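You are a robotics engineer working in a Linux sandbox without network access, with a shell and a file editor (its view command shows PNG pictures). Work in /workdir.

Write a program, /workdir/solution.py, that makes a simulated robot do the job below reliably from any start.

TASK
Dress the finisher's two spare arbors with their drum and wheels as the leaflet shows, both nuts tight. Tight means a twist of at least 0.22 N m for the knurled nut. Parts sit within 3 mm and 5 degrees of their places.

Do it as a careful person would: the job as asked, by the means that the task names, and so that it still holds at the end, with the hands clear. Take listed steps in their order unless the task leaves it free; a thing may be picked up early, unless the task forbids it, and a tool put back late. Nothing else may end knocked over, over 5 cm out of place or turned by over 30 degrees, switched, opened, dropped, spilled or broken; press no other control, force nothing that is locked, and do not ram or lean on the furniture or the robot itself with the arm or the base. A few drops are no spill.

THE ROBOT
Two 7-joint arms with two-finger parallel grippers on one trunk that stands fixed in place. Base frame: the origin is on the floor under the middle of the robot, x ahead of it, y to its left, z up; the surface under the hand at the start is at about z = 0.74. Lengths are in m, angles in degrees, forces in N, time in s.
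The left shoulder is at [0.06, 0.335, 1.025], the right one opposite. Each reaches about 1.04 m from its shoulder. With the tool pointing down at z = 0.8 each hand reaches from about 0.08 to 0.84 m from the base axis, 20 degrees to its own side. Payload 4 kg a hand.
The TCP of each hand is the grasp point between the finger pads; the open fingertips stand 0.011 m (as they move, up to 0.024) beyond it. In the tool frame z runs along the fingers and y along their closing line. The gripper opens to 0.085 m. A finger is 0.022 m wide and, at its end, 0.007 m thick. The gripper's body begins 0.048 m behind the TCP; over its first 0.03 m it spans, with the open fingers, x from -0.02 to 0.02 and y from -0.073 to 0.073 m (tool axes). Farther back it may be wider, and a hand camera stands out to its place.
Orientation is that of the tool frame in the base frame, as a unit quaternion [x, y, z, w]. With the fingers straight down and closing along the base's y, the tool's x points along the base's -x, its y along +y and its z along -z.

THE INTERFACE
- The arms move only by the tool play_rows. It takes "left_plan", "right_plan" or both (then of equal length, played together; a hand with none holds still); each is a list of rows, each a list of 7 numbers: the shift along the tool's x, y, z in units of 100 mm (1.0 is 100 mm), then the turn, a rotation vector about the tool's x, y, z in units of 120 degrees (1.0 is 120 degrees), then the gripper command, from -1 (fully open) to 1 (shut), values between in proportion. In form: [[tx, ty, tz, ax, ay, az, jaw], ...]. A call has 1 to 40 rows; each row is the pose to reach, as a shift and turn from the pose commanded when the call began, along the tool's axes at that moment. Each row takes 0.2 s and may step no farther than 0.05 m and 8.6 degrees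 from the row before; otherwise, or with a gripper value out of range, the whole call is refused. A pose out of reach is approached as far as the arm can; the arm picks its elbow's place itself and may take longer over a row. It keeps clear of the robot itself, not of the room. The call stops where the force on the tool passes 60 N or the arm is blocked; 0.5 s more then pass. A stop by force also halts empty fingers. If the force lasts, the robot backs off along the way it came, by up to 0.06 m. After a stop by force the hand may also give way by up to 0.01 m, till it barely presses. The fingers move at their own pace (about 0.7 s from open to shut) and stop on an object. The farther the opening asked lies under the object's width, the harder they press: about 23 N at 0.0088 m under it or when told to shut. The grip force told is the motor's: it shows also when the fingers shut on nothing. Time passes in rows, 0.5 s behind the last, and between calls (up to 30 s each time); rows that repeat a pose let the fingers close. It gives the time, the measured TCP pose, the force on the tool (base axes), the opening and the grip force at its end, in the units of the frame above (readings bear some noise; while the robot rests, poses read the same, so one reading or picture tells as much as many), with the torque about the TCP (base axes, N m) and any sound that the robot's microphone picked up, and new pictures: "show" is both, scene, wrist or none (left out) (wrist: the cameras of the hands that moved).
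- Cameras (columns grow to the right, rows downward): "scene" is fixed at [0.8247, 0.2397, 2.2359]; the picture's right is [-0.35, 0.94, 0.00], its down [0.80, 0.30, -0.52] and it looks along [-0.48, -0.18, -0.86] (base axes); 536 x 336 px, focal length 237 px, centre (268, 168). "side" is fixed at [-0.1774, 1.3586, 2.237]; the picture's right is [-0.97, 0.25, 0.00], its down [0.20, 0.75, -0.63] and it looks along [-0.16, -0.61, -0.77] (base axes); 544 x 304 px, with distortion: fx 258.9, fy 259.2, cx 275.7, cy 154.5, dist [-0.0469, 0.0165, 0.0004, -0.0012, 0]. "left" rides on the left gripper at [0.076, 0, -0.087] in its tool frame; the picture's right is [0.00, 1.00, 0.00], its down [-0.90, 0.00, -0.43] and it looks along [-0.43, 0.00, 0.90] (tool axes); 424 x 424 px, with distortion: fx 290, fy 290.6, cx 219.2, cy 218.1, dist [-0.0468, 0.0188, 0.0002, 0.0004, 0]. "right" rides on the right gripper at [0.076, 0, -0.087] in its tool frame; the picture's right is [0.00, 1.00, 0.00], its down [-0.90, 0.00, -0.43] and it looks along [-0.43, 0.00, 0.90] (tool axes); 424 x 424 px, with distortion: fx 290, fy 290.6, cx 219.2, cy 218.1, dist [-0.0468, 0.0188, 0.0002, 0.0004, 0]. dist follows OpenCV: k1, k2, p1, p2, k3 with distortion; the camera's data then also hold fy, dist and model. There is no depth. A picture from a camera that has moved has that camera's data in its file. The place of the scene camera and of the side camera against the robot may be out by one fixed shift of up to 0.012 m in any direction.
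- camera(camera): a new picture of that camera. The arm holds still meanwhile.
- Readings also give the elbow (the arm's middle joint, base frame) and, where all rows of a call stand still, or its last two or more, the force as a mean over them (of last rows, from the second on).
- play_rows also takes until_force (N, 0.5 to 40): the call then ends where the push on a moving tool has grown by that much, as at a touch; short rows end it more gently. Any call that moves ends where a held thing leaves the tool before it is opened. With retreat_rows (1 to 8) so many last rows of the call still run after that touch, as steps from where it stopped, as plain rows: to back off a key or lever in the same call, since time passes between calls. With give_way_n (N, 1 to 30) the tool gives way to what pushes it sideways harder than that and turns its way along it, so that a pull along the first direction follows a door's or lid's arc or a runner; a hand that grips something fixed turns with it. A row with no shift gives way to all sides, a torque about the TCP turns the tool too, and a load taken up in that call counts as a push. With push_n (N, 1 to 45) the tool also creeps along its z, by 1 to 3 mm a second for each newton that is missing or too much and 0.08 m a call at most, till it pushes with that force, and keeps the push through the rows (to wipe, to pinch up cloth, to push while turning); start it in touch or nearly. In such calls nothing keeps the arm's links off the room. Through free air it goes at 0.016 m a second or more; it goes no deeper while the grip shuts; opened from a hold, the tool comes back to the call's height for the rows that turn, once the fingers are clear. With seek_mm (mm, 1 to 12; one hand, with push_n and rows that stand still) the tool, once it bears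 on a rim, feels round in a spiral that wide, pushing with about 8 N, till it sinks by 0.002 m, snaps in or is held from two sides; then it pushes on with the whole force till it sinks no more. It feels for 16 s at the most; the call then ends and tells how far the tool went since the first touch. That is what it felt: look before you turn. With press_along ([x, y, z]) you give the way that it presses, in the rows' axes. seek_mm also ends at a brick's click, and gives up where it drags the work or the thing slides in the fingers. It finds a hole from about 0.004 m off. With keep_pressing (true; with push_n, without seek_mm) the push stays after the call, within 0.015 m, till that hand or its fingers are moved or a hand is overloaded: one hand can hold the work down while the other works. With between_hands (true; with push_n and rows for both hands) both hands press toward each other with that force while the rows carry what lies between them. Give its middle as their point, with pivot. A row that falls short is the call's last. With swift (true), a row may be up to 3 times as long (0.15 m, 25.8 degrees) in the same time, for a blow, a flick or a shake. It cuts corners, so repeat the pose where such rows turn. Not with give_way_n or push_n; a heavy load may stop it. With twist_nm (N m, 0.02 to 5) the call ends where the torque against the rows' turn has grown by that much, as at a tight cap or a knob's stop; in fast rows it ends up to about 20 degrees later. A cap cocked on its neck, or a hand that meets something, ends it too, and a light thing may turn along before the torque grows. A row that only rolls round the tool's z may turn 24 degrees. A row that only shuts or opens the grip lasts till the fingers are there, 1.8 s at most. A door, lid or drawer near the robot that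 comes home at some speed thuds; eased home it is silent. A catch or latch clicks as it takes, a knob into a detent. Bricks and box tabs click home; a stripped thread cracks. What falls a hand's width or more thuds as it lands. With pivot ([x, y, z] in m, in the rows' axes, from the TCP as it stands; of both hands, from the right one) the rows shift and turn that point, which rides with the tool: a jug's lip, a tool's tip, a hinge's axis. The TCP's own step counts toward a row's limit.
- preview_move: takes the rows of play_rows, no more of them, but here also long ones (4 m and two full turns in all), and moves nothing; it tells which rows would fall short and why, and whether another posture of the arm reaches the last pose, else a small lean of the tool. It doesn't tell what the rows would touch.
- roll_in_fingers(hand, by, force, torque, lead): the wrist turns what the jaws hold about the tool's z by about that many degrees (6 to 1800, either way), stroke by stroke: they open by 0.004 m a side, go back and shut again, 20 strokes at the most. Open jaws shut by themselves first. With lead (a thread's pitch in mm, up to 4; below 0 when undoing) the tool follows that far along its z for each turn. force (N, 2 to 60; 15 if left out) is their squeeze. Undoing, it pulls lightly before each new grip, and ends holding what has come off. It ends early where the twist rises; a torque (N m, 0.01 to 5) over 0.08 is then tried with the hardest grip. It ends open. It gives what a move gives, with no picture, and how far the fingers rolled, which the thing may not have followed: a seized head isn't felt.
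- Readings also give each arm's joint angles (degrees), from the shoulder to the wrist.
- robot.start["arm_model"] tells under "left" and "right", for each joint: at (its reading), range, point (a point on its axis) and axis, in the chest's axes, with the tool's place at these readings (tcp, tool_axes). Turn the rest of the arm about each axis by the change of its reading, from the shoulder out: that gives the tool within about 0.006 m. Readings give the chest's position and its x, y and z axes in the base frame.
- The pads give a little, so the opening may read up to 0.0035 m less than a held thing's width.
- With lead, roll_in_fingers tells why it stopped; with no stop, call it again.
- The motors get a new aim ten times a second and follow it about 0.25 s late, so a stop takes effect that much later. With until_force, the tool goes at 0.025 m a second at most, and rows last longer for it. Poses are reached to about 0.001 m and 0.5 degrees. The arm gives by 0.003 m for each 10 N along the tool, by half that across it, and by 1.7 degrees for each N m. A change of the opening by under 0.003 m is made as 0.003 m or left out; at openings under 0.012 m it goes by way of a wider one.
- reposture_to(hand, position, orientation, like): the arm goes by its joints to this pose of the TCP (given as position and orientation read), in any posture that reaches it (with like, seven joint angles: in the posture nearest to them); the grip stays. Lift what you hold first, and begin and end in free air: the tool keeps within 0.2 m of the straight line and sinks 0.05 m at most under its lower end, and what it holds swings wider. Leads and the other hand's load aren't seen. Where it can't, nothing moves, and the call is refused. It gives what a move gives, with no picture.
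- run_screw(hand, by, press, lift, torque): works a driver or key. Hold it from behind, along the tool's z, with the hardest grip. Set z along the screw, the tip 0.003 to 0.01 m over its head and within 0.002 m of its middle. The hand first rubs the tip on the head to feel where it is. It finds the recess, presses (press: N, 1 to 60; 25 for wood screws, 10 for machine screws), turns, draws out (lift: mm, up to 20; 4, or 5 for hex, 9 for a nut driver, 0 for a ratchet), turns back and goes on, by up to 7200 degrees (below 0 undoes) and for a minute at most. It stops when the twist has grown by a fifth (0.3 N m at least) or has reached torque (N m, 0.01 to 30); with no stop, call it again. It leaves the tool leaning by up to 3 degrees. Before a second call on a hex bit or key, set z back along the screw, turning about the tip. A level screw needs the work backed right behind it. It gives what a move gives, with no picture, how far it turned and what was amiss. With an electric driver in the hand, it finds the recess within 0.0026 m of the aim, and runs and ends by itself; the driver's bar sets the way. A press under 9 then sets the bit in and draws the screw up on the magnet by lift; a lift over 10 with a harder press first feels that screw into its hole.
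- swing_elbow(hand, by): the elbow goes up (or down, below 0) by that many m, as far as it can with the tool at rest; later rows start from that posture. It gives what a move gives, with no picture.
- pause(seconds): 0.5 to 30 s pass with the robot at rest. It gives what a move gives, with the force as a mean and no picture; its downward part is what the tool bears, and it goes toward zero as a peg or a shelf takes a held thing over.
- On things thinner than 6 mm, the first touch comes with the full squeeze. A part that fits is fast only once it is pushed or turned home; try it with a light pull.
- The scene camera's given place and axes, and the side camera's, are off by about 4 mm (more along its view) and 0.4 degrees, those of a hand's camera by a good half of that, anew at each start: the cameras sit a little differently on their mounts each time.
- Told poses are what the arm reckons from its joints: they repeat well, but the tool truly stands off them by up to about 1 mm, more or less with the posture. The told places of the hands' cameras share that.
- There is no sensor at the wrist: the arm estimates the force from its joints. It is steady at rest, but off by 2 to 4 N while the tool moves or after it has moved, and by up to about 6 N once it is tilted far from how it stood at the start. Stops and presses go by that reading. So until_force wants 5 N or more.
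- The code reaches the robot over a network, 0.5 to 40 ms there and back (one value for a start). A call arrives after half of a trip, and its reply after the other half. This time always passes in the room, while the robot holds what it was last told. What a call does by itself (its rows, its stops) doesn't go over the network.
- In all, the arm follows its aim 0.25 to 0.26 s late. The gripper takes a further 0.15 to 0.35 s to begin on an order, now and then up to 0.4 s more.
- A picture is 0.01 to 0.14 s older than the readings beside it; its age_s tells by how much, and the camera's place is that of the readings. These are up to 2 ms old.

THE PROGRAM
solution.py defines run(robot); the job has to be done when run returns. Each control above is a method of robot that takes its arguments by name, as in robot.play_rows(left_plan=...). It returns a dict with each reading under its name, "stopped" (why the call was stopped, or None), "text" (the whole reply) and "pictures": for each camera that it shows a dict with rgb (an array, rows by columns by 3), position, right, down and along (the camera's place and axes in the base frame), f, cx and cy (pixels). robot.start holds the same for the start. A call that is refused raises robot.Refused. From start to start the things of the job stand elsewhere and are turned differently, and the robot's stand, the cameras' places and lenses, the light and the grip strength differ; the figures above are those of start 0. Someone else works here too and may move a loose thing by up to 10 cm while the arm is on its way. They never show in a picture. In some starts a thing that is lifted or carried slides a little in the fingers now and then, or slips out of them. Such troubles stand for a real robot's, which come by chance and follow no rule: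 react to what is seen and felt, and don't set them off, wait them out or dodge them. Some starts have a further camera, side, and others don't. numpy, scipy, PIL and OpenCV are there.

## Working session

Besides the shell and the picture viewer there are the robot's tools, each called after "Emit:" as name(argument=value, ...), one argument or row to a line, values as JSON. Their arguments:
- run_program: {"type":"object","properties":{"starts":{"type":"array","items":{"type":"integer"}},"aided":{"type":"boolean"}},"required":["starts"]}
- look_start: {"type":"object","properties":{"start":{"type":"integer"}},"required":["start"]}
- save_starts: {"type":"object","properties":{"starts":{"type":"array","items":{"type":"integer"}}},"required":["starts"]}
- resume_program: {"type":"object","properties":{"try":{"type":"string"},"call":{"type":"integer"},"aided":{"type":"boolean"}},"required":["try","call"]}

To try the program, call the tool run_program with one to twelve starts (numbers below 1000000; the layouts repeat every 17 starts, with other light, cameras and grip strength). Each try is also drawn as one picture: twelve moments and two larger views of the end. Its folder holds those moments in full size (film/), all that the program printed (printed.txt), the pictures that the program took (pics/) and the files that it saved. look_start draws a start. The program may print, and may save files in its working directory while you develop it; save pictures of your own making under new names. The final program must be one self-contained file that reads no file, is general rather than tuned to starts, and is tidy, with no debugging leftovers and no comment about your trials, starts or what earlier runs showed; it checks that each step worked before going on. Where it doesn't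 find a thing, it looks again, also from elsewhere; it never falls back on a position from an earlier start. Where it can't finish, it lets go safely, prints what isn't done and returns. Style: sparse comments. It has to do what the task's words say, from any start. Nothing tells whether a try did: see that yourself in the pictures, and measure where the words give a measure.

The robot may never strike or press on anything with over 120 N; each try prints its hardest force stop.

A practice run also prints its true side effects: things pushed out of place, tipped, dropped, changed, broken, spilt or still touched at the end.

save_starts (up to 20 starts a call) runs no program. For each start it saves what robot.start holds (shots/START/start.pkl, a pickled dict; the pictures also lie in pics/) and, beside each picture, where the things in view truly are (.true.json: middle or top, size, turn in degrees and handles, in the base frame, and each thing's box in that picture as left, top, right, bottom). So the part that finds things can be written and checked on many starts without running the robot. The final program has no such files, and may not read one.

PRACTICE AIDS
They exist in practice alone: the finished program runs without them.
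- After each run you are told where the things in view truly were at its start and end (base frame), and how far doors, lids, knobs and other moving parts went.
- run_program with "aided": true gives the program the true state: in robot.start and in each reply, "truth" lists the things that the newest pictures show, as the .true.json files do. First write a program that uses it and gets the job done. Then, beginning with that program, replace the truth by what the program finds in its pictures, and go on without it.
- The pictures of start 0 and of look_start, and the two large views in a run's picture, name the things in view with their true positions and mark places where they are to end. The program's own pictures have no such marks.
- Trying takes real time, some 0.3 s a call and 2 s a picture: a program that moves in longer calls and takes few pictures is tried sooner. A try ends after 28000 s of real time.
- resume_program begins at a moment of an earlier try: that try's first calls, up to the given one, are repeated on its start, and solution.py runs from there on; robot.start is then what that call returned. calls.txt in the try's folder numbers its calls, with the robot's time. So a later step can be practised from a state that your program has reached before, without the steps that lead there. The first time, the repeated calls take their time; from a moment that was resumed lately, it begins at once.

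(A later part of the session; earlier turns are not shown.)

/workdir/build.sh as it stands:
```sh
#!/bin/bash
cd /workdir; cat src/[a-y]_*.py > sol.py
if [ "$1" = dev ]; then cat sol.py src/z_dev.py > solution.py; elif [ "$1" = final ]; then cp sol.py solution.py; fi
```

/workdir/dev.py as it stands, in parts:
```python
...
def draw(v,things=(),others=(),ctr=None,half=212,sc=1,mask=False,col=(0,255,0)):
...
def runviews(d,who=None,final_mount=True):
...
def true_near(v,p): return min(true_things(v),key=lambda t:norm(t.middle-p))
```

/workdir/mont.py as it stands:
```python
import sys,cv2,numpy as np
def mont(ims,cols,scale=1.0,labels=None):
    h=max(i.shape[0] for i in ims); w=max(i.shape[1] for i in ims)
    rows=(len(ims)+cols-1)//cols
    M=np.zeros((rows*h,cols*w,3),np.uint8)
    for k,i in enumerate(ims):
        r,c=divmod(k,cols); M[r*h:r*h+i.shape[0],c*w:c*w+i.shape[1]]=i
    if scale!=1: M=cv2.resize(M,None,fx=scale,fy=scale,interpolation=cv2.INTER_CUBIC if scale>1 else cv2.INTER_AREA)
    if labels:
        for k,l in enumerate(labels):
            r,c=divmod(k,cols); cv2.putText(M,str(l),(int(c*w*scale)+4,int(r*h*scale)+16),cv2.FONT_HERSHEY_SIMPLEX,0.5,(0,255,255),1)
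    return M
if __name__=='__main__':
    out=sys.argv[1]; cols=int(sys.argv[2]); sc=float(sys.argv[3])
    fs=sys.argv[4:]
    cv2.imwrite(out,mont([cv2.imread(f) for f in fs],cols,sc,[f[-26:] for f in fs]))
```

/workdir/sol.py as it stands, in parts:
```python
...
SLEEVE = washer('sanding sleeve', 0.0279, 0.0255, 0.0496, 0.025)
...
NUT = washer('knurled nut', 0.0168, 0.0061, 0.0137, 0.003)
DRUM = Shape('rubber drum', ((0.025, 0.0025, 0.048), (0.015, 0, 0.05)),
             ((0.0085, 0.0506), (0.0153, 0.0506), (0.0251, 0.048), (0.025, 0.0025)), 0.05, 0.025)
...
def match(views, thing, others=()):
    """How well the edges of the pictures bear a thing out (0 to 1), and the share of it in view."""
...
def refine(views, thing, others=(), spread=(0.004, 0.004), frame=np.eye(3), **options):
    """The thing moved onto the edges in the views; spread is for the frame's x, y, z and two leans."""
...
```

```bash
cd /workdir && cat src/e_job.py src/z_dev.py
```

```text
# ---------------------------------------------------------------- the job

@dataclass
class Grasp:
    arm: Arm
    position: np.ndarray
    yaw: float
    tilt: float
    opening: float
    room: float

    @property
    def hover(self):
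        return self.position - attitude(self.yaw, self.tilt)[:, 2] * 0.075


class Job:
    OVERVIEWS = ({'left': ((0.66, 0.24), (0.42, 0.24)),
                  'right': ((0.42, -0.34), (0.66, -0.34), (0.66, -0.05), (0.42, -0.05))},
                 {'left': ((0.36, 0.12), (0.54, 0.38), (0.72, 0.14)),
                  'right': ((0.34, -0.2), (0.54, -0.34), (0.72, -0.2), (0.54, -0.1))})

    def __init__(self, robot):
        self.arms = [Arm(robot, 'left'), Arm(robot, 'right')]
        self.helper, self.worker = self.arms
        self.bench = Bench()
        self.todo = list(STEPS)
        self.bumps = []

    def use(self, arm):
        for other in self.arms:
            if other is not arm:
                other.park()
        return arm

    def overview(self, stations):
        views = []
        for arm in self.arms:
            self.use(arm).opening = 0.085
            arm.rise()
            for x, y in stations[arm.name]:
                arm.move((x, y, 1.04), 180 * arm.side, -25, hold=2)
                views.append(arm.view())
                views[-1].arm = arm
        return views

    def find_arbors(self):
        bench = self.bench
        for stations in self.OVERVIEWS:
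            bench.views += self.overview(stations)
            if bench.find_arbors():
                break
        else:
            raise Failure('the plate with the arbors is not in sight')
        if bench.plate[0][1] > 0.05:
            self.worker, self.helper = self.arms
        for yaws in ((130, 40, -50, -130), (110, 70, -20, -110), (90, 0, -90)):
            self.use(self.worker)
            found = calibrate(self.worker, [bench.arbors[SHORT], bench.arbors[TALL]], yaws)
            if found:
                return bench.set_arbors(*found)
        raise Failure('the arbors could not be measured')

    def find_parts(self):
        bench = self.bench
        for view in bench.views:
            view.remount(view.arm.mount)
        bench.map_surfaces()
        missing = bench.find_parts([step[0] for step in self.todo])
        bench.map_clutter()
        return missing

    def plan(self, part, arms, tilts, extra=()):
        """The grasp that keeps the hand farthest from all else."""
        points = np.vstack([self.bench.obstacles(part, extra), *self.bumps])
        points = points[norm(points[:, :2] - part.xy) < 0.04 + 3 * (points[:, 2] - TABLE).clip(0.02, 0.07)]
        shape, lean = part.shape, np.radians(part.lean)
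        rise = (shape.grip_height - shape.height / 2) * np.cos(lean)
        middle = part.middle + part.axes[:, 2] * max(rise, 0) * (1, 1, 0)
        tips = max(middle[2] + rise - 0.01 * np.sin(lean), TABLE + 0.002)
        heading = np.degrees(np.arctan2(part.axes[1, 2], part.axes[0, 2]))
        lifts = (0, 0.003) if shape is FLANGE and abs(part.base[2] - PUCK_TOP) + lean > 0.003 else (0,)
        best, best_merit = None, -np.inf
        for arm, tilt, turn, lift in product(arms, tilts, range(-140, 141, 10), lifts):
            yaw = arm.easy_yaw(part.xy) + turn
            askew = np.sin(lean) * abs(np.sin(np.radians(yaw - heading)))
            axes = attitude(yaw, tilt)
            position = (*middle[:2], tips + lift + 0.011 * abs(axes[2, 0])) - axes[:, 2] * fingertip(shape.grip_width)
            if askew > 0.2 or not all(arm.reaches(position - axes[:, 2] * back, yaw, tilt) for back in (0, 0.075)):
                continue
            for play in (0.016, 0.009):
                room = clearance(points, position, axes, shape.grip_width + play)
                merit = (min(room, 0.012, play * 0.7) - 1e-5 * abs(turn) - 1.2e-4 * abs(tilt)
                         - 0.02 * askew - 0.5 * lift)
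                if merit > best_merit:
                    best, best_merit = Grasp(arm, position, yaw, tilt, shape.grip_width + play, room), merit
                if room > 0.007:
                    break
        return best

    def best_grasp(self, part):
        """A plain grasp by the working hand where there is room for one, else any."""
        plain = self.plan(part, [self.worker], [0])
        if plain and plain.room > 0.003:
            return plain
        other = self.plan(part, self.arms, (0, -12, -24, 12, -34))
        if not other:
            raise Failure(f'the {part.shape.name} is out of reach')
        return plain if plain and plain.room > other.room - 0.002 else other

    def hunt(self, part):
        """Look for a part round its last known place, from two sides."""
        bench, (x, y) = self.bench, part.xy
        poses = [np.array([np.clip(x - 0.06, 0.3, 0.78), np.clip(y, -0.38, 0.4) + side, TRAVEL_HEIGHT + 0.01])
                 for side in (-0.06, 0.06)]
        able = [arm for arm in (self.worker, self.helper)
                if all(arm.reaches(pose, 180 * arm.side, -25) for pose in poses)]
        arm = self.use(able[0] if able else self.arms[int(y < 0)])
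        arm.rise()
        arm.opening = 0.085
        views = []
        for pose in poses:
            arm.move(pose, 180 * arm.side, -25, hold=2)
            views.append(arm.view())
        known = [thing for thing in bench.things(part) if not thing.doubtful]
        found = bench.search_astray(views, part.shape, known, (part.xy, 0.19))
        note('hunt', part.shape.name, found and (found.base, round(found.lean), round(found.score, 2)))
        if found:
            part.base, part.axes, part.doubtful = found.base, found.axes, False
            if found.lean < 4:
                part.base, part.axes = found.middle - part.shape.height / 2 * UP, np.eye(3)
        return bool(found)

    def track(self, arm, part):
        """Bring the part's place up to date from above it; returns whether it is in view."""
        bench, view = self.bench, arm.view()
        others = bench.cylinders(part)
        guesses = candidates(view, [part.moved(-part.middle * (1, 1, 0))], part.xy, 0.02, 3)
        found = [refine([view], guess, others) for guess in guesses if norm(guess.xy - part.xy) < 0.012]
        if max((thing.score for thing in found), default=0) < 0.5 - 0.1 * (part.lean > 4):
            found = bench.search([view], part.shape, TABLE, bench.things(part))
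        best = max(found, key=lambda thing: thing.score, default=None)
        note('track', best and (round(best.score, 2), (best.base - part.base) * 1000))
        if best:
            part.base, part.axes = best.base, best.axes
        return bool(best)

    def pick(self, part, grasp):
        """Take the part up; returns False where something turned out otherwise than planned."""
        arm, shape = self.use(grasp.arm), part.shape
        planned = part.middle
        arm.rise()
        arm.opening = grasp.opening
        if not (arm.travel(grasp.hover, grasp.yaw, grasp.tilt)
                and arm.move(grasp.hover, grasp.yaw, grasp.tilt, step=0.025, hold=2)):
            return False
        part.doubtful = not self.track(arm, part)
        shift = part.middle - planned
        if part.doubtful or norm(shift) > 0.009:
            return False
        part.doubtful = True
        arm.settle(grasp.hover + shift, grasp.yaw, grasp.tilt)
        if arm.feel(grasp.position + shift) > 0.002:
            note('bump', arm.position - grasp.position - shift)
            tip = arm.position + arm.axes[:, 2] * (fingertip(arm.gap) - 0.002)
            self.bumps += [tip + side * arm.axes[:, 1] * (arm.gap / 2 + 0.004) for side in (-1, 1)]
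            return False
        seen = refine([arm.view()], part, self.bench.cylinders(part), windows=(10, 6, 3, 2))
        note('pregrasp', round(seen.score, 2), (seen.base - part.base) * 1000)
        if seen.score < 0.3 or norm(seen.base - part.base) > 0.005:
            return False
        arm.grip(shape.grip_width - 0.012)
        if not arm.holds(shape):
            note('empty', arm.gap, arm.squeeze)
            arm.grip(grasp.opening)
            return False
        closing = arm.axes[:, 1]
        arm.take(seen.moved(-closing * ((seen.middle - arm.position) @ closing),
                            np.cross(closing, seen.axes[:, 2]) * (closing @ seen.axes[:, 2])))
        self.bench.loose.remove(part)
        self.bumps = []
        arm.rise()
        return self.carries(arm)

    def carries(self, arm):
        """Whether the load is still in the fingers; a lost one is expected under the hand."""
        if arm.load and not (arm.holds(arm.load.shape) and 'left the tool' not in str(arm.stopped)):
            arm.grip(arm.opening)
            if not arm.holds(arm.load.shape):
                note('LOST', arm.load.shape.name, arm.position)
                self.bench.loose.append(Thing(arm.load.shape, (*arm.held().xy, TABLE), doubtful=True))
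                arm.load = None
        return arm.load is not None

    def carry(self, arm, move, *pose, **options):
        """Make a move with the load; returns whether it is still held."""
        for _ in range(2):
            arrived = move(*pose, **options)
            if not self.carries(arm):
                return False
            if arrived:
                break
        return True

    def release(self, arm):
        arm.grip(arm.load.shape.grip_width + 0.014)
        arm.load = None

    def put_down(self, arm):
        """Stand the load on a free spot that both hands reach."""
        spot = np.array([*self.bench.free_spot(arm.load, (0.4, -0.03)), TABLE])
        points = self.bench.obstacles()[::2]

        def pose(yaw):
            return arm.pose_for(spot, yaw, np.clip(arm.upright_tilt(), -60, 25))

        def merit(turn):
            position, yaw, tilt = pose(arm.easy_yaw(spot) + turn)
            able = all(arm.reaches(position + up * UP, yaw, tilt) for up in (0, 0.1, 0.19))
            return able + min(clearance(points, position, attitude(yaw, tilt), 0.07), 0.04) - 1e-5 * abs(turn)

        position, yaw, tilt = pose(arm.easy_yaw(spot) + max(range(-130, 131, 10), key=merit))
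        if not (self.carry(arm, arm.travel, position, yaw, tilt)
                and self.carry(arm, arm.move, position + 0.06 * UP, yaw, tilt, hold=1)):
            return
        arm.inspect_load()
        position, yaw, tilt = pose(yaw)
        if self.carry(arm, arm.move, position + 0.025 * UP, yaw, tilt):
            arm.feel(position - 0.001 * UP, 6)
        if self.carries(arm):
            self.bench.loose.append(Thing(arm.load.shape, spot, doubtful=arm.held().lean > 8))
            self.release(arm)
            arm.rise()

    def shift(self, part, grasp):
        """Move a part to where the working hand can take it plainly."""
        arm = self.use(grasp.arm)
        if not arm.calibrated:
            near = [t for t in self.bench.loose if not t.doubtful and t.lean < 4
                    and arm.reaches(np.array([*t.xy, 0.92]), arm.easy_yaw(t.xy))]
            for thing in sorted(near, key=lambda t: norm(t.xy - part.xy))[:2]:
                if calibrate(arm, [thing], (-120, 0, 120), self.bench.cylinders(thing), 0.92):
                    break
            arm.calibrated = True
        if self.pick(part, grasp):
            self.put_down(arm)

    def clear_the_way(self, coming):
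        """Move aside the parts that the coming one would shut in."""
        for _ in range(5):
            for part in self.bench.loose:
                if part.shape is coming.shape or norm(part.xy - coming.xy) > 0.14:
                    continue
                if part.doubtful and not self.hunt(part):
                    continue
                now, later = (self.plan(part, [self.worker], [0], extra) for extra in ((), [coming]))
                if now and later.room < min(0.003, now.room - 0.001):
                    note('shut in', part.shape.name, now.room, later.room)
                    self.shift(part, self.best_grasp(part))
                    break
            else:
                return

    def choose(self, shape):
        """The part of this shape to take next: one that went astray, else the nearest to the arbors."""
        bench = self.bench
        for stations in (*self.OVERVIEWS, None):
            for part in sorted((t for t in bench.loose if t.shape is shape), key=lambda t: (
                    not t.doubtful, min(norm(t.xy - a.xy) for a in bench.arbors.values()))):
                if not part.doubtful or self.hunt(part):
                    return part
                bench.loose.remove(part)
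            if stations:
                views = self.overview(stations)
                found = (bench.search(views, shape, TABLE, bench.things())[:1]
                         or [bench.search_astray(views, shape, bench.things())])
                bench.loose += [Thing(shape, t.base, t.axes, doubtful=True) for t in found if t]
        raise Failure(f'no {shape.name} in sight')

    def fetch(self, shape):
        for _ in range(10):
            part = self.choose(shape)
            grasp = self.best_grasp(part)
            note('fetch', shape.name, part.base, grasp.arm.name, round(grasp.yaw), grasp.tilt, round(grasp.room, 4))
            if grasp.arm is not self.worker or grasp.tilt or part.lean > 8:
                self.shift(part, grasp)
            elif self.pick(part, grasp):
                return
        raise Failure(f'the {shape.name} could not be picked up')

    def slide_on(self, arbor, level):
        """Lower the load over the arbor to this level, or as far as the palm allows."""
        arm, shape = self.worker, self.worker.load.shape
        tip = TABLE + arbor.shape.height
        yaw = arm.easy_yaw(arbor.xy) + 135 if shape is NUT else 180 * arm.side

        def pose(z):
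            return arm.pose_for(np.array([*arbor.xy, z]), yaw)

        if not self.carry(arm, arm.travel, *pose(tip)):
            return False
        for _ in range(3):
            if not self.carry(arm, arm.settle, *pose(tip + 0.018), step=0.025):
                return False
            score = arm.inspect_load()
            note('load', round(score, 2), arm.load.middle * 1000, round(arm.upright_tilt(), 1))
            if score < 0.3 or abs(arm.upright_tilt()) > (4 if shape is NUT else 12):
                return False
            if not self.carry(arm, arm.settle, *pose(tip + 0.006)):
                return False
            goal = pose(level - 0.001)[0]
            goal[2] = max(goal[2], tip + 0.003 + 0.02 * abs(arm.axes[2, 0]) - PALM)
            left = arm.feel(goal)
            note('down', round(left, 4), arm.held().base)
            if left > 0.0035 and self.carries(arm):
                arm.play([[0] * 6] * 3, arm.yaw, push_n=8, seek_mm=3)
                left = arm.position[2] - goal[2]
                note('seek', round(left, 4), arm.held().base)
            if not self.carries(arm) or left < 0.0035:
                return arm.load is not None
            arm.move((*arm.position[:2], pose(tip + 0.018)[0][2]), step=0.015)
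        return False

    def find_on(self, arbor, shape, seat):
        """The part as it is seen on the arbor, at its seat or above it; None if it isn't there."""
        arm, tip = self.worker, TABLE + arbor.shape.height
        others = [c for thing in self.bench.arbors.values() for c in thing.cylinders()]
        height = max(tip + 0.045, arm.position[2])
        arm.move((*arm.position[:2], height), step=0.025)
        views = []
        for turn in (0, 120):
            yaw = arm.yaw + (turn if arm.yaw < arm.easy_yaw(arbor.xy) else -turn)
            arm.move((*arbor.xy, height), yaw, 0, step=0.025, hold=2)
            views.append(arm.view())
            fits = [refine(views, Thing(shape, (*arbor.xy, z)), others, (0.001, 0.001, 0.003, 0.05, 0.05),
                           windows=(6, 4, 3, 2)) for z in np.arange(seat, tip + 0.002, 0.005)]
            best = max(fits, key=lambda thing: thing.score)
            note('on', shape.name, round(best.score, 2), (best.base - (*arbor.xy, seat)) * 1000, round(best.lean, 1))
            if best.score > 0.5 and self.seated(best, seat) and shape is not NUT:
                break
            height += 0.02 * (shape is not NUT)
            arm.move((*arm.position[:2], height))
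        return best if best.score > 0.42 and best.base[2] > seat - 0.004 else None

    @staticmethod
    def seated(part, seat):
        return abs(part.middle[2] - part.shape.height / 2 - seat) < 0.0022 and part.lean < 4

    def start_thread(self, arbor):
        """The first turn of the nut that is in the hand; returns the height of its underside."""
        arm = self.worker
        middle = arm.held().middle
        arm.play([[0, 0, 0, 0, 0, angle / 120] for angle in np.arange(8, 265, 8)], arm.yaw - 130,
                 pivot=((middle - arm.position) @ arm.axes).tolist(), push_n=8, twist_nm=TORQUE)
        height = arm.held().base[2]
        note('started', round(height, 4), arm.stopped)
        self.release(arm)
        return height

    def screw_down(self, arbor, height, seat):
        """Run the nut down in long strokes and tighten it; returns whether the twist was reached."""
        arm = self.worker
        easy = arm.easy_yaw(arbor.xy)
        reach = NUT.grip_height + fingertip(NUT.grip_width)
        arm.grip(NUT.grip_width + 0.014)
        for _ in range(int((height - seat) / PITCH * 360 / 270) + 3):
            if height < seat + 0.0025:
                break
            arm.spin(arm.yaw - easy - 135)
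            arm.settle(np.array([*arbor.xy, height + reach]), easy + 135, step=0.02)
            arm.grip(NUT.grip_width - 0.012)
            if not arm.holds(NUT):
                return False
            before = arm.position[2]
            arm.spin(270, push_n=6, twist_nm=TORQUE)
            stiff = arm.stopped
            height += arm.position[2] - before
            note('stroke', round(height, 4), arm.gap, arm.reply[arm.name + '_moment'][2])
            arm.grip(NUT.grip_width + 0.014)
            if stiff:
                break
        for _ in range(4):
            arm.settle(np.array([*arbor.xy, max(height, seat + 0.001) + reach]), easy, step=0.02)
            arm.read(arm.robot.roll_in_fingers(hand=arm.name, by=900, force=25, torque=TORQUE, lead=PITCH * 1000),
                     arm.yaw)
            height = arm.position[2] - reach
            why = str(arm.stopped)
            note('roll', round(height, 4), arm.reply.get('fingers rolled'), arm.reply[arm.name + '_moment'][2])
            arm.grip(NUT.grip_width + 0.014)
            if why != 'None':
                return 'torque' in why
        return False

    def tighten(self, arbor, height, seat):
        """Returns the nut as last seen on the arbor, and whether it is down and tight."""
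        for _ in range(3):
            tight = self.screw_down(arbor, height, seat)
            nut = self.find_on(arbor, NUT, seat)
            if not nut or (tight and self.seated(nut, seat)):
                return nut, bool(nut)
            height = nut.base[2]
        raise Failure(f'the nut on the {arbor.shape.name} does not get tight')

    def dress(self, shape, arbor, seat):
        arm, bench = self.worker, self.bench
        for _ in range(6):
            self.fetch(shape)
            if self.slide_on(arbor, seat + 0.0095 * (shape is NUT)):
                if shape is NUT:
                    part, done = self.tighten(arbor, self.start_thread(arbor), seat)
                else:
                    self.release(arm)
                    part = self.find_on(arbor, shape, seat)
                    done = part and self.seated(part, seat)
            elif arm.load:
                self.put_down(arm)
                continue
            elif norm(arm.position[:2] - arbor.xy) > 0.03:
                continue
            else:
                bench.loose.pop()
                arm.grip(shape.grip_width + 0.014)
                part = self.find_on(arbor, shape, seat)
                done = part and shape is not NUT and self.seated(part, seat)
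            if done:
                return bench.fitted.append(Thing(shape, (*arbor.xy, seat)))
            bench.loose.append(part or Thing(shape, (*arbor.xy, TABLE), doubtful=True))
        raise Failure(f'the {shape.name} does not go on the {arbor.shape.name}')

    def work(self):
        for arm in self.arms:
            arm.unfold()
        self.find_arbors()
        if self.find_parts():
            self.bench.views += self.overview(self.OVERVIEWS[1])
            self.find_parts()
        while self.todo:
            shape, arbor, seat = self.todo[0]
            self.clear_the_way(Thing(shape, (*self.bench.arbors[arbor].xy, seat)))
            self.dress(shape, self.bench.arbors[arbor], seat)
            self.todo.pop(0)

    def finish(self):
        for arm in self.arms:
            if arm.load:
                self.put_down(arm)
            arm.park()


def run(robot):
    job = Job(robot)
    try:
        job.work()
    except (Failure, robot.Refused) as reason:
        print('Stopped:', reason)
    job.finish()
    for shape, arbor, _ in job.todo:
        print(f'Not done: {shape.name} on the {arbor.name}')
    if not job.todo:
        print('Both arbors are dressed and both nuts are tight.')


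# ---- development wrapper
import pickle, traceback, time
np.set_printoptions(precision=4, suppress=True, linewidth=200)
_LOG = []; _REC = []; _STATE = {'t': 0, 'n': 0, 'truth': [], 'job': None}
def _fmt(x):
    if isinstance(x, tuple): return ' '.join(_fmt(y) for y in x)
    if isinstance(x, np.ndarray): return '[' + ' '.join(('%.1f' if abs(x).max() > 1.3 or abs(x[-1]) < 0.3 and abs(x).max() > 0.09 else '%.4f') % y for y in x) + ']'
    if isinstance(x, (float, np.floating)): return '%.4g' % x
    return str(x)
def note(*a):
    _LOG.append('%5.0f #%d ' % (_STATE['t'], _STATE['n']) + ' '.join(_fmt(x) for x in a).replace('\n', ' | '))
    job = _STATE['job']
    if a[0] in ('load', 'down', 'seek', 'started') and job.worker.load and _STATE['truth']:
        h = job.worker.held()
        t = min(_STATE['truth'], key=lambda t: norm(np.array(t['centre']) - h.middle))
        if a[0] == 'load': _LOG[-1] += ' err %.1f %.1f %.1f tilt %s' % (*((h.middle - t['centre']) * 1000), t['tilt'])
class _Robot:
    def __init__(s, r): s._r = r; s.start = r.start; s.Refused = r.Refused
    def __getattr__(s, name):
        f = getattr(s._r, name)
        def call(**kw):
            _STATE['n'] += 1
            try: o = f(**kw)
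            except s.Refused as e:
                note('REFUSED', name, e); raise
            _STATE['t'] = o.get('t', _STATE['t'])
            if o.get('pictures'): _STATE['truth'] = o.get('truth', [])
            odd = {k[:40]: str(v)[:90] for k, v in o.items() if v and ('reach' in k or k == 'heard')}
            if odd or (o.get('stopped') and 'until_force' not in kw): note('!', name[:4], str(o.get('stopped')).split('hand): ')[-1][:60], odd or '')
            return o
        return call
_view = Arm.view
def _keep(arm):
    v = _view(arm)
    import inspect
    _REC.append(dict(n=_STATE['n'], who=inspect.stack()[1].function, hand=arm.name, position=arm.position, axes=arm.axes, gap=arm.gap,
                     mount=arm.mount, truth=_STATE['truth'], eye=v.told_eye, load=arm.load and (arm.load.shape.name, arm.load.base, arm.load.axes)))
    return v
Arm.view = _keep
_init = Job.__init__
def _init2(s, r): _init(s, r); _STATE['job'] = s
Job.__init__ = _init2
_run = run
def run(robot):
    try: _run(_Robot(robot))
    except Exception: note(traceback.format_exc()); print(traceback.format_exc()[-600:])
    job = _STATE['job']
    open('log.txt', 'w').write('\n'.join(_LOG) + '\n')
    pickle.dump(dict(rec=_REC, arbors=[a.base for a in job.bench.arbors.values()], mounts=[a.mount for a in job.arms]), open('rec.pkl', 'wb'))
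    print('t %.0f calls %d cpu %.0f' % (_STATE['t'], _STATE['n'], time.process_time()))
```

```bash
cd /workdir; cat dev.py; cat t8.py; ls runs; ls runs/013 | head -20
```

```text
import pickle, numpy as np, cv2, glob
from mont import mont
def rec(s):
    return pickle.load(open(glob.glob(f'/workdir/runs/011_start{s}/rec.pkl')[0],'rb'))
from sol import *
import sol, json, time
np.set_printoptions(precision=4,suppress=True,linewidth=200)
def views(s,tag):
    out=[]
    for t,p,tr,o in rec(s):
        if t==tag:
            for h,c in p.items():
                v=View(c,np.array(o[h+'_position']),Rotation.from_quat(o[h+'_orientation']).as_matrix(),o[h+'_finger_gap'],np.zeros(6)); v.o=o; v.truth=tr; out.append(v)
    return out
NAMES={'steel flange':FLANGE,'rubber drum':DRUM,'sanding sleeve':SLEEVE,'brush wheel':BRUSH,'felt wheel':FELT,'brass spacer':SPACER,'knurled nut':NUT}
def truth(vs):
    T={}
    for v in vs:
        for t in v.truth:
            if t['name'] in NAMES: T[(t['name'],round(t['centre'][0],2),round(t['centre'][1],2))]=Thing(NAMES[t['name']],(*t['centre'][:2],t['foot_top_z'][0]))
    return list(T.values())
def draw(v,things=(),others=(),ctr=None,half=212,sc=1,mask=False,col=(0,255,0)):
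    u=np.array([212,212.]) if ctr is None else v.project(np.array(ctr,float))
    M=np.array([[sc,0,sc*(half-u[0])],[0,sc,sc*(half-u[1])]])
    im=v.rgb[...,::-1].copy()
    if mask: im[v.open==0]=im[v.open==0]*0.8+(0,0,70)
    im=np.clip(cv2.warpAffine(im,M,(int(2*half*sc),)*2,flags=cv2.INTER_CUBIC),0,255).astype(np.uint8)
    for t in things:
        p=t.outline(v,others)[0]
        for q in v.project(t.place(p))@M[:,:2].T+M[:,2]: cv2.circle(im,(int(q[0]*16),int(q[1]*16)),10,col,-1,cv2.LINE_AA,4)
    return im
import os
from cam import load as _load
BYNAME={s.name:s for s in PARTS}
def runviews(d,who=None,final_mount=True):
    d=glob.glob(f'/workdir/runs/{d}*')[0]; R=pickle.load(open(d+'/rec.pkl','rb'))
    files={}
    for f in sorted(glob.glob(d+'/pics/*_left.png')+glob.glob(d+'/pics/*_right.png'))[2:]: files[len(files)]=f
    out=[]
    for k,r in enumerate(R['rec']):
        if who and r['who'] not in who: continue
        c=_load(files[k]); assert norm(c['position']-r['eye'])<0.001,(k,files[k])
        v=View(c,r['position'],r['axes'],r['gap'],R['mounts'][r['hand']=='right']); v.r=r; v.truth=r['truth']; v.arbors=[Thing(s,b) for s,b in zip((SHORT,TALL),R['arbors'])]; v.file=files[k]
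        v.load=r['load'] and Thing(BYNAME[r['load'][0]],r['position']+r['axes']@r['load'][1],r['axes']@r['load'][2])
        out.append(v)
    return out
def true_things(v):
    return [Thing(NAMES[t['name']],np.array(t['centre'])-(0,0,NAMES[t['name']].height/2),score=t['tilt']) for t in v.truth if t['name'] in NAMES]
def true_near(v,p): return min(true_things(v),key=lambda t:norm(t.middle-p))
from dev import *
import sys
f=lambda a:' '.join('%+.1f'%x for x in a*1000)
for v in runviews(sys.argv[1],['pick','track','inspect_load']):
    if v.r['hand']=='left': continue
    ax=v.r['axes']; t=true_near(v,v.r['position']+ax[:,2]*(0.08 if v.r['who']=='track' else 0))
    if v.r['who']=='inspect_load':
        a=refine([v],v.load,spread=(0.003,0.001),frame=ax,windows=(8,5,3,2))
        b=refine([v],a,spread=(0.005,0.001,0.005,0.015,0.15),frame=ax,windows=(5,3,2,2))
        print('%14s hand kin %s | H0 %s %.2f | H1 %s %.2f lean %.1f true %d'%(t.shape.name,f((v.load.middle-t.middle)@ax),f((a.middle-t.middle)@ax),a.score,f((b.middle-t.middle)@ax),b.score,b.lean,t.score))
    else:
        a=refine([v],t,windows=(6,4,3,2)); print('%14s %s %s %.2f'%(t.shape.name,v.r['who'],f((a.middle-t.middle)@ax),a.score),end=' ' if v.r['who']=='track' else '\n')
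002_start0
003_start0
004_start2
005_start0
006_start0
007_start0
008_start0
009_start0
010_start0
011_start17
011_start18
011_start19
011_start20
011_start21
011_start22
011_start23
011_start24
011_start25
012_start17
013_start17ls: cannot access 'runs/013': No such file or directory
```

```bash
cd /workdir && grep -v '! play None' runs/013/log.txt | grep -v 'track\|pregrasp' | cut -c1-170 | head -150
```

```text
grep: runs/013/log.txt: No such file or directory
```

```bash
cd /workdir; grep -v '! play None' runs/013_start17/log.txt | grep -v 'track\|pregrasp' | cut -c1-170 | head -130
```

```text
   59 #35 fetch flange [0.6852 -0.0560 0.7560] right -156 0 0.0107
   82 #46 ! play the held thing left the tool; the commanded pose is now the  
   83 #47 LOST flange [0.6850 -0.0544 0.8837]
   88 #52 hunt flange [0.6856 -0.0553 0.7571] 8 0.9
   88 #52 fetch flange [0.6856 -0.0553 0.7571] right -156 0 0.0105
  107 #66 load 0.85 [0.8 -0.1 13.3] -0.1 err -0.6 -0.4 0.3 tilt 8
  113 #69 down 0.0008 [0.6044 -0.0345 0.7970]
  116 #73 on flange 0.92 [-0.5 -0.1 -1.6] 0.4
  116 #73 fetch flange [0.6862 -0.1456 0.7560] right -153 0 0.0107
  135 #88 load 0.82 [-0.6 -0.0 13.7] 0.3 err -0.7 0.2 0.1 tilt 1
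  139 #90 down 0.0002 [0.6049 -0.1660 0.8265]
  143 #94 on flange 0.93 [-0.1 0.2 -2.1] 0.5
  143 #94 fetch rubber drum [0.4489 -0.0658 0.7400] right -145 0 0.0596
  161 #109 load 0.67 [-5.6 0.3 26.1] 2.6 err -5.2 0.0 -4.8 tilt 0
  165 #112 down 0.0685 [0.6045 -0.0338 0.8528]
  170 #113 ! play it sank and bears again, or is held from two sides; the comm 
  170 #113 seek 0.039 [0.6006 -0.0346 0.8232]
  173 #117 load 0.76 [-0.5 0.1 20.1] 3.8 err 0.4 -0.5 0.7 tilt 7
  178 #120 down 0.0411 [0.6039 -0.0344 0.8260]
  185 #121 ! play it sank and bears again, or is held from two sides; the comm 
  185 #121 seek -0.0001 [0.6017 -0.0340 0.7847]
  188 #125 on rubber drum 0.89 [0.1 0.1 0.3] 0.2
  188 #125 fetch sanding sleeve [0.4620 0.1381 0.7400] right -130 0 0.1218
  207 #140 load 0.73 [-0.7 0.2 21.7] 0.2 err -0.5 -0.6 -1.8 tilt 0
  212 #143 down 0.0454 [0.6050 -0.0342 0.8287]
  232 #144 seek -0.0015 [0.6041 -0.0346 0.7818]
  236 #148 on sanding sleeve 0.82 [-0.2 -0.6 1.6] 0.6
  236 #148 fetch brush wheel [0.4754 -0.3350 0.7400] right -180 0 0.1366
  255 #163 load 0.8 [-1.6 0.1 29.6] 0.3 err 1.0 0.1 1.6 tilt 1
  262 #166 down 0.0005 [0.6056 -0.1658 0.7971]
  266 #170 on brush wheel 0.82 [0.2410 0.2823 -0.6275] 0.4
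  266 #170 fetch brass spacer [0.5918 0.1024 0.7400] right -141 0 0.0367
  283 #183 hunt brass spacer [0.5080 0.0797 0.7431] 8 0.93
  283 #183 fetch brass spacer [0.5080 0.0797 0.7431] right -217 0 0.0266
  300 #193 ! play the held thing left the tool; the commanded pose is now the  {'heard': 'thud'}
  301 #194 LOST brass spacer [0.5096 0.0784 0.9600]
  305 #198 hunt brass spacer [0.5180 0.0818 0.7441] 8 0.93
  305 #198 fetch brass spacer [0.5180 0.0818 0.7441] right -128 0 0.0392
  332 #215 fetch brass spacer [0.3650 0.0000 0.7400] right -132 0 0.1434
  351 #229 load 0.83 [-0.7 0.1 18.8] -0.4 err 0.1 0.3 0.6 tilt 0
  357 #232 down 0.0004 [0.6052 -0.1658 0.8187]
  361 #236 on brass spacer 0.67 [0.9 0.2 1.6] 0.3
  361 #236 fetch felt wheel [0.6931 -0.4140 0.7400] right -187 0 0.0891
  376 #247 ! play the held thing left the tool; the commanded pose is now the  {'heard': 'thud'}
  377 #248 LOST felt wheel [0.6927 -0.4130 0.9606]
  380 #252 hunt felt wheel [0.6924 -0.4132 0.7411] 1 0.93
  380 #252 fetch felt wheel [0.6927 -0.4132 0.7411] right -187 0 0.0902
  401 #266 load 0.77 [-0.9 -0.1 31.5] -1 err 0.6 0.3 0.4 tilt 2
  406 #269 down 0.0006 [0.6058 -0.1658 0.8322]
  410 #273 on felt wheel 0.88 [0.5123 -0.0638 -0.4771] 0.5
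  410 #273 fetch flange [0.6837 0.0357 0.7560] left 94 0 0.012
  450 #295 ! play the held thing left the tool; the commanded pose is now the  {'heard': 'thud'}
  451 #296 LOST flange [0.3555 0.0101 0.9614]
  460 #301 hunt flange [0.3875 -0.0073 0.7419] 4 0.95
  460 #301 fetch flange [0.3875 -0.0073 0.7419] right -195 0 0.0919
  480 #315 load 0.79 [-0.7 0.2 17.1] 2.4 err -1.0 0.1 -0.1 tilt 4
  484 #318 down 0.0009 [0.6040 -0.0338 0.8351]
  487 #322 on flange 0.89 [-0.5 0.2 -1.3] 0.1
  487 #322 fetch flange [0.6874 -0.2356 0.7560] right -181 0 0.0106
  505 #337 load 0.74 [-1.0 0.0 14.0] -0.2 err -0.8 -0.5 0.3 tilt 1
  508 #339 down 0.0006 [0.6049 -0.1662 0.8637]
  512 #343 on flange 0.67 [-0.1 -0.0 -1.8] 0.6
  512 #343 fetch knurled nut [0.8394 0.0642 0.7400] left 161 -24 0.0307
  553 #369 hunt knurled nut [0.3565 0.0115 0.7454] 9 0.74
  553 #369 fetch knurled nut [0.3565 0.0115 0.7454] right -70 0 0.1507
  583 #386 fetch knurled nut [0.3650 0.0050 0.7400] right -132 0 0.1422
  597 #397 ! play the held thing left the tool; the commanded pose is now the  {'heard': 'thud'}
  598 #398 LOST knurled nut [0.4110 -0.0026 0.9595]
  603 #402 hunt knurled nut [0.3808 -0.0062 0.7468] 9 0.73
  603 #402 fetch knurled nut [0.3808 -0.0062 0.7468] right -94 0 0.1221
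  621 #412 ! play the held thing left the tool; the commanded pose is now the  
  622 #413 LOST knurled nut [0.3801 -0.0015 0.9080]
  628 #418 hunt knurled nut [0.3440 -0.0006 0.7470] 7 0.74
  628 #418 fetch knurled nut [0.3440 -0.0006 0.7470] right -80 0 0.1567
  650 #431 load 0.47 [-3.2 -0.2 23.0] 0.7 err -1.1 -0.3 1.7 tilt 173
  654 #434 down 0.0091 [0.6056 -0.0341 0.8600]
  659 #435 ! play it sank and bears again, or is held from two sides; the comm 
  659 #435 seek -0.0076 [0.6037 -0.0334 0.8433]
  666 #436 started 0.8436 None
  741 #441 roll 0.8442 900 0.12
  816 #446 roll 0.8415 900 0.24
  882 #451 roll 0.8421 700 0.11
  947 #456 roll 0.8425 700 0.11
  950 #460 on knurled nut 0.74 [-0.8332 -0.6411 0.5430] 0.5
  952 #463 on knurled nut 0.75 [-0.9037 -0.4722 0.6830] 1.3
  958 #468 ! roll the jaws are shut, and hold nothing 
  958 #468 roll 0.8779 0 0.03
  961 #472 on knurled nut 0.75 [-0.7371 -0.6487 1.1091] 0.6
  963 #475 on knurled nut 0.75 [-0.8617 -0.5792 1.1353] 1.8
  969 #480 ! roll the jaws are shut, and hold nothing 
  969 #480 roll 0.8784 0 0.16
  972 #484 on knurled nut 0.77 [-0.8102 -0.3078 1.1083] 0.7
  973 #487 on knurled nut 0.76 [-0.7872 -0.3396 0.8722] 0.9
```

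```bash
cd /workdir && ./build.sh && cat > t9.py <<'E'
from dev import *
import sys
vs=runviews('013',['hunt'])
ims=[]
names=['flange','brass spacer','brass spacer','felt wheel','flange','knurled nut','knurled nut','knurled nut']
locs=[(.6856,-.0553),(.508,.0797),(.518,.0818),(.6924,-.4132),(.3875,-.0073),(.3565,.0115),(.3808,-.0062),(.344,0)]
for k in range(0,len(vs),2):
    pair=vs[k:k+2]; t=true_near(pair[0],np.array([*locs[k//2],.75]))
    a=refine(pair,t,(),(0.006,0.006,0.008,0.2,0.2,0.2),windows=(9,7,5,3,2,2))
    b=refine(pair,t,(),(0.006,0.006),windows=(9,7,5,3,2,2))
    print(t.shape.name,t.base,t.score,'free',(a.middle-t.middle)*1000,round(a.lean,1),round(a.score,2),'upright',(b.middle-t.middle)*1000,round(b.score,2), round(match(pair,t)[0],2))
    if k//2 in (1,4,5,6):
        for v in pair: ims.append(draw(v,[t],ctr=t.middle,half=35,sc=4))
cv2.imwrite('v/a.png',np.vstack([np.hstack(ims[:4]),np.hstack(ims[4:])]))
E
python t9.py
```

```text
flange [ 0.686 -0.055  0.756] 0 free [ 0.2787 -0.1028  0.6317] 5.3 0.9 upright [ 0.4939 -0.1121  0.    ] 0.9 0.89
brass spacer [0.509 0.078 0.74 ] 0 free [-0.3929  1.0595  2.5703] 8.0 0.93 upright [0.0621 0.2205 0.    ] 0.92 0.91
brass spacer [0.517 0.08  0.74 ] 0 free [0.5938 1.0027 2.1718] 9.4 0.92 upright [ 0.2022 -0.011   0.    ] 0.91 0.9
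felt wheel [ 0.692 -0.413  0.74 ] 0 free [ 0.819  -0.3117  0.2656] 0.5 0.93 upright [ 0.9003 -0.3288  0.    ] 0.93 0.88
flange [ 0.387 -0.007  0.74 ] 0 free [ 1.054  -0.415   0.8423] 3.4 0.95 upright [ 1.3114 -0.471   0.    ] 0.95 0.87
knurled nut [0.355  0.014  0.7401] 0 free [ 1.5295 -1.5638  3.176 ] 8.7 0.73 upright [ 1.8705 -0.3617  0.    ] 0.72 0.72
knurled nut [ 0.381  -0.004   0.7401] 0 free [-0.0604  0.4111  6.6017] 7.0 0.73 upright [-1.0853 -0.7912  0.    ] 0.71 0.71Traceback (most recent call last):
  File "/workdir/t9.py", line 8, in <module>
    pair=vs[k:k+2]; t=true_near(pair[0],np.array([*locs[k//2],.75]))
                      ~~~~~~~~~^^^^^^^^^^^^^^^^^^^^^^^^^^^^^^^^^^^^^
  File "/workdir/dev.py", line 49, in true_near
    def true_near(v,p): return min(true_things(v),key=lambda t:norm(t.middle-p))
                               ~~~^^^^^^^^^^^^^^^^^^^^^^^^^^^^^^^^^^^^^^^^^^^^^^
ValueError: min() iterable argument is empty
```

View /workdir/v/a.png

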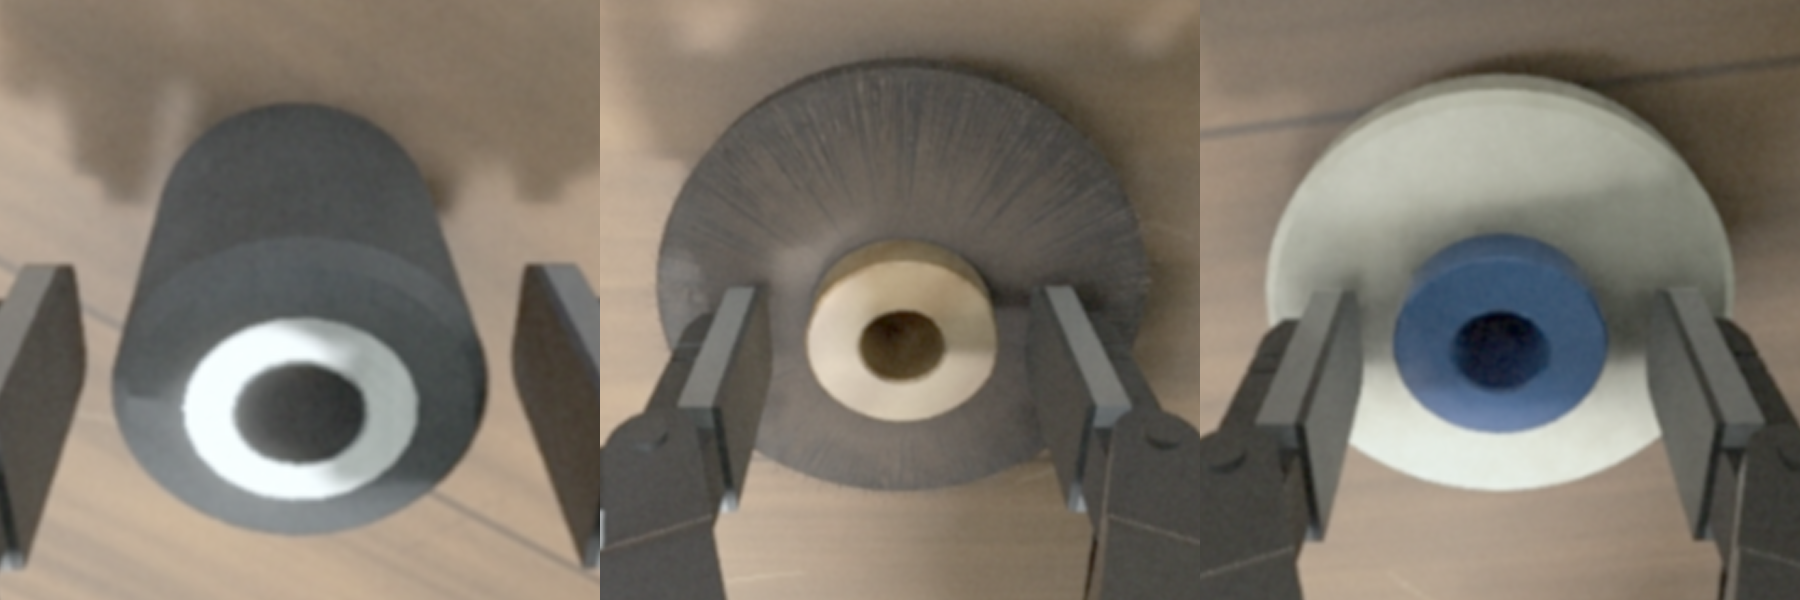

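```bash
cd /workdir && cat > t9.py <<'E'
from dev import *
import sys
vs=runviews('013',['inspect_load','pick'])
ims=[]
for v in vs:
    if not v.truth: continue
    t=true_near(v,v.r['position'])
    print(v.r['n'],v.r['who'],t.shape.name,t.score,end='; ')
    if t.shape in (DRUM,NUT,SLEEVE) and v.r['hand']=='right' and (v.r['who']=='inspect_load' or v.r['n']>415):
        ims.append(draw(v,[t],ctr=t.middle,half=100,sc=2.5))
print(len(ims))
while len(ims)%3: ims.append(ims[0]*0)
cv2.imwrite('v/a.png',np.vstack([np.hstack(ims[k:k+3]) for k in range(0,len(ims),3)]))
E
python t9.py
```

```text
43 pick flange 0; 59 pick flange 0; 66 inspect_load flange 8; 81 pick flange 0; 88 inspect_load flange 1; 102 pick rubber drum 0; 109 inspect_load rubber drum 0; 117 inspect_load rubber drum 7; 133 pick sanding sleeve 0; 140 inspect_load sanding sleeve 0; 156 pick brush wheel 0; 163 inspect_load brush wheel 1; 178 pick brass spacer 0; 190 pick brass spacer 0; 205 pick brass spacer 0; 211 inspect_load brass spacer 9; 222 pick brass spacer 0; 229 inspect_load brass spacer 0; 244 pick felt wheel 0; 259 pick felt wheel 0; 266 inspect_load felt wheel 2; 291 pick flange 0; 308 pick flange 0; 315 inspect_load flange 4; 330 pick flange 0; 337 inspect_load flange 1; 352 pick knurled nut 0; 359 inspect_load knurled nut 49; 376 pick knurled nut 0; 382 inspect_load knurled nut 8; 393 pick knurled nut 0; 409 pick knurled nut 0; 431 inspect_load knurled nut 173; 5
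```

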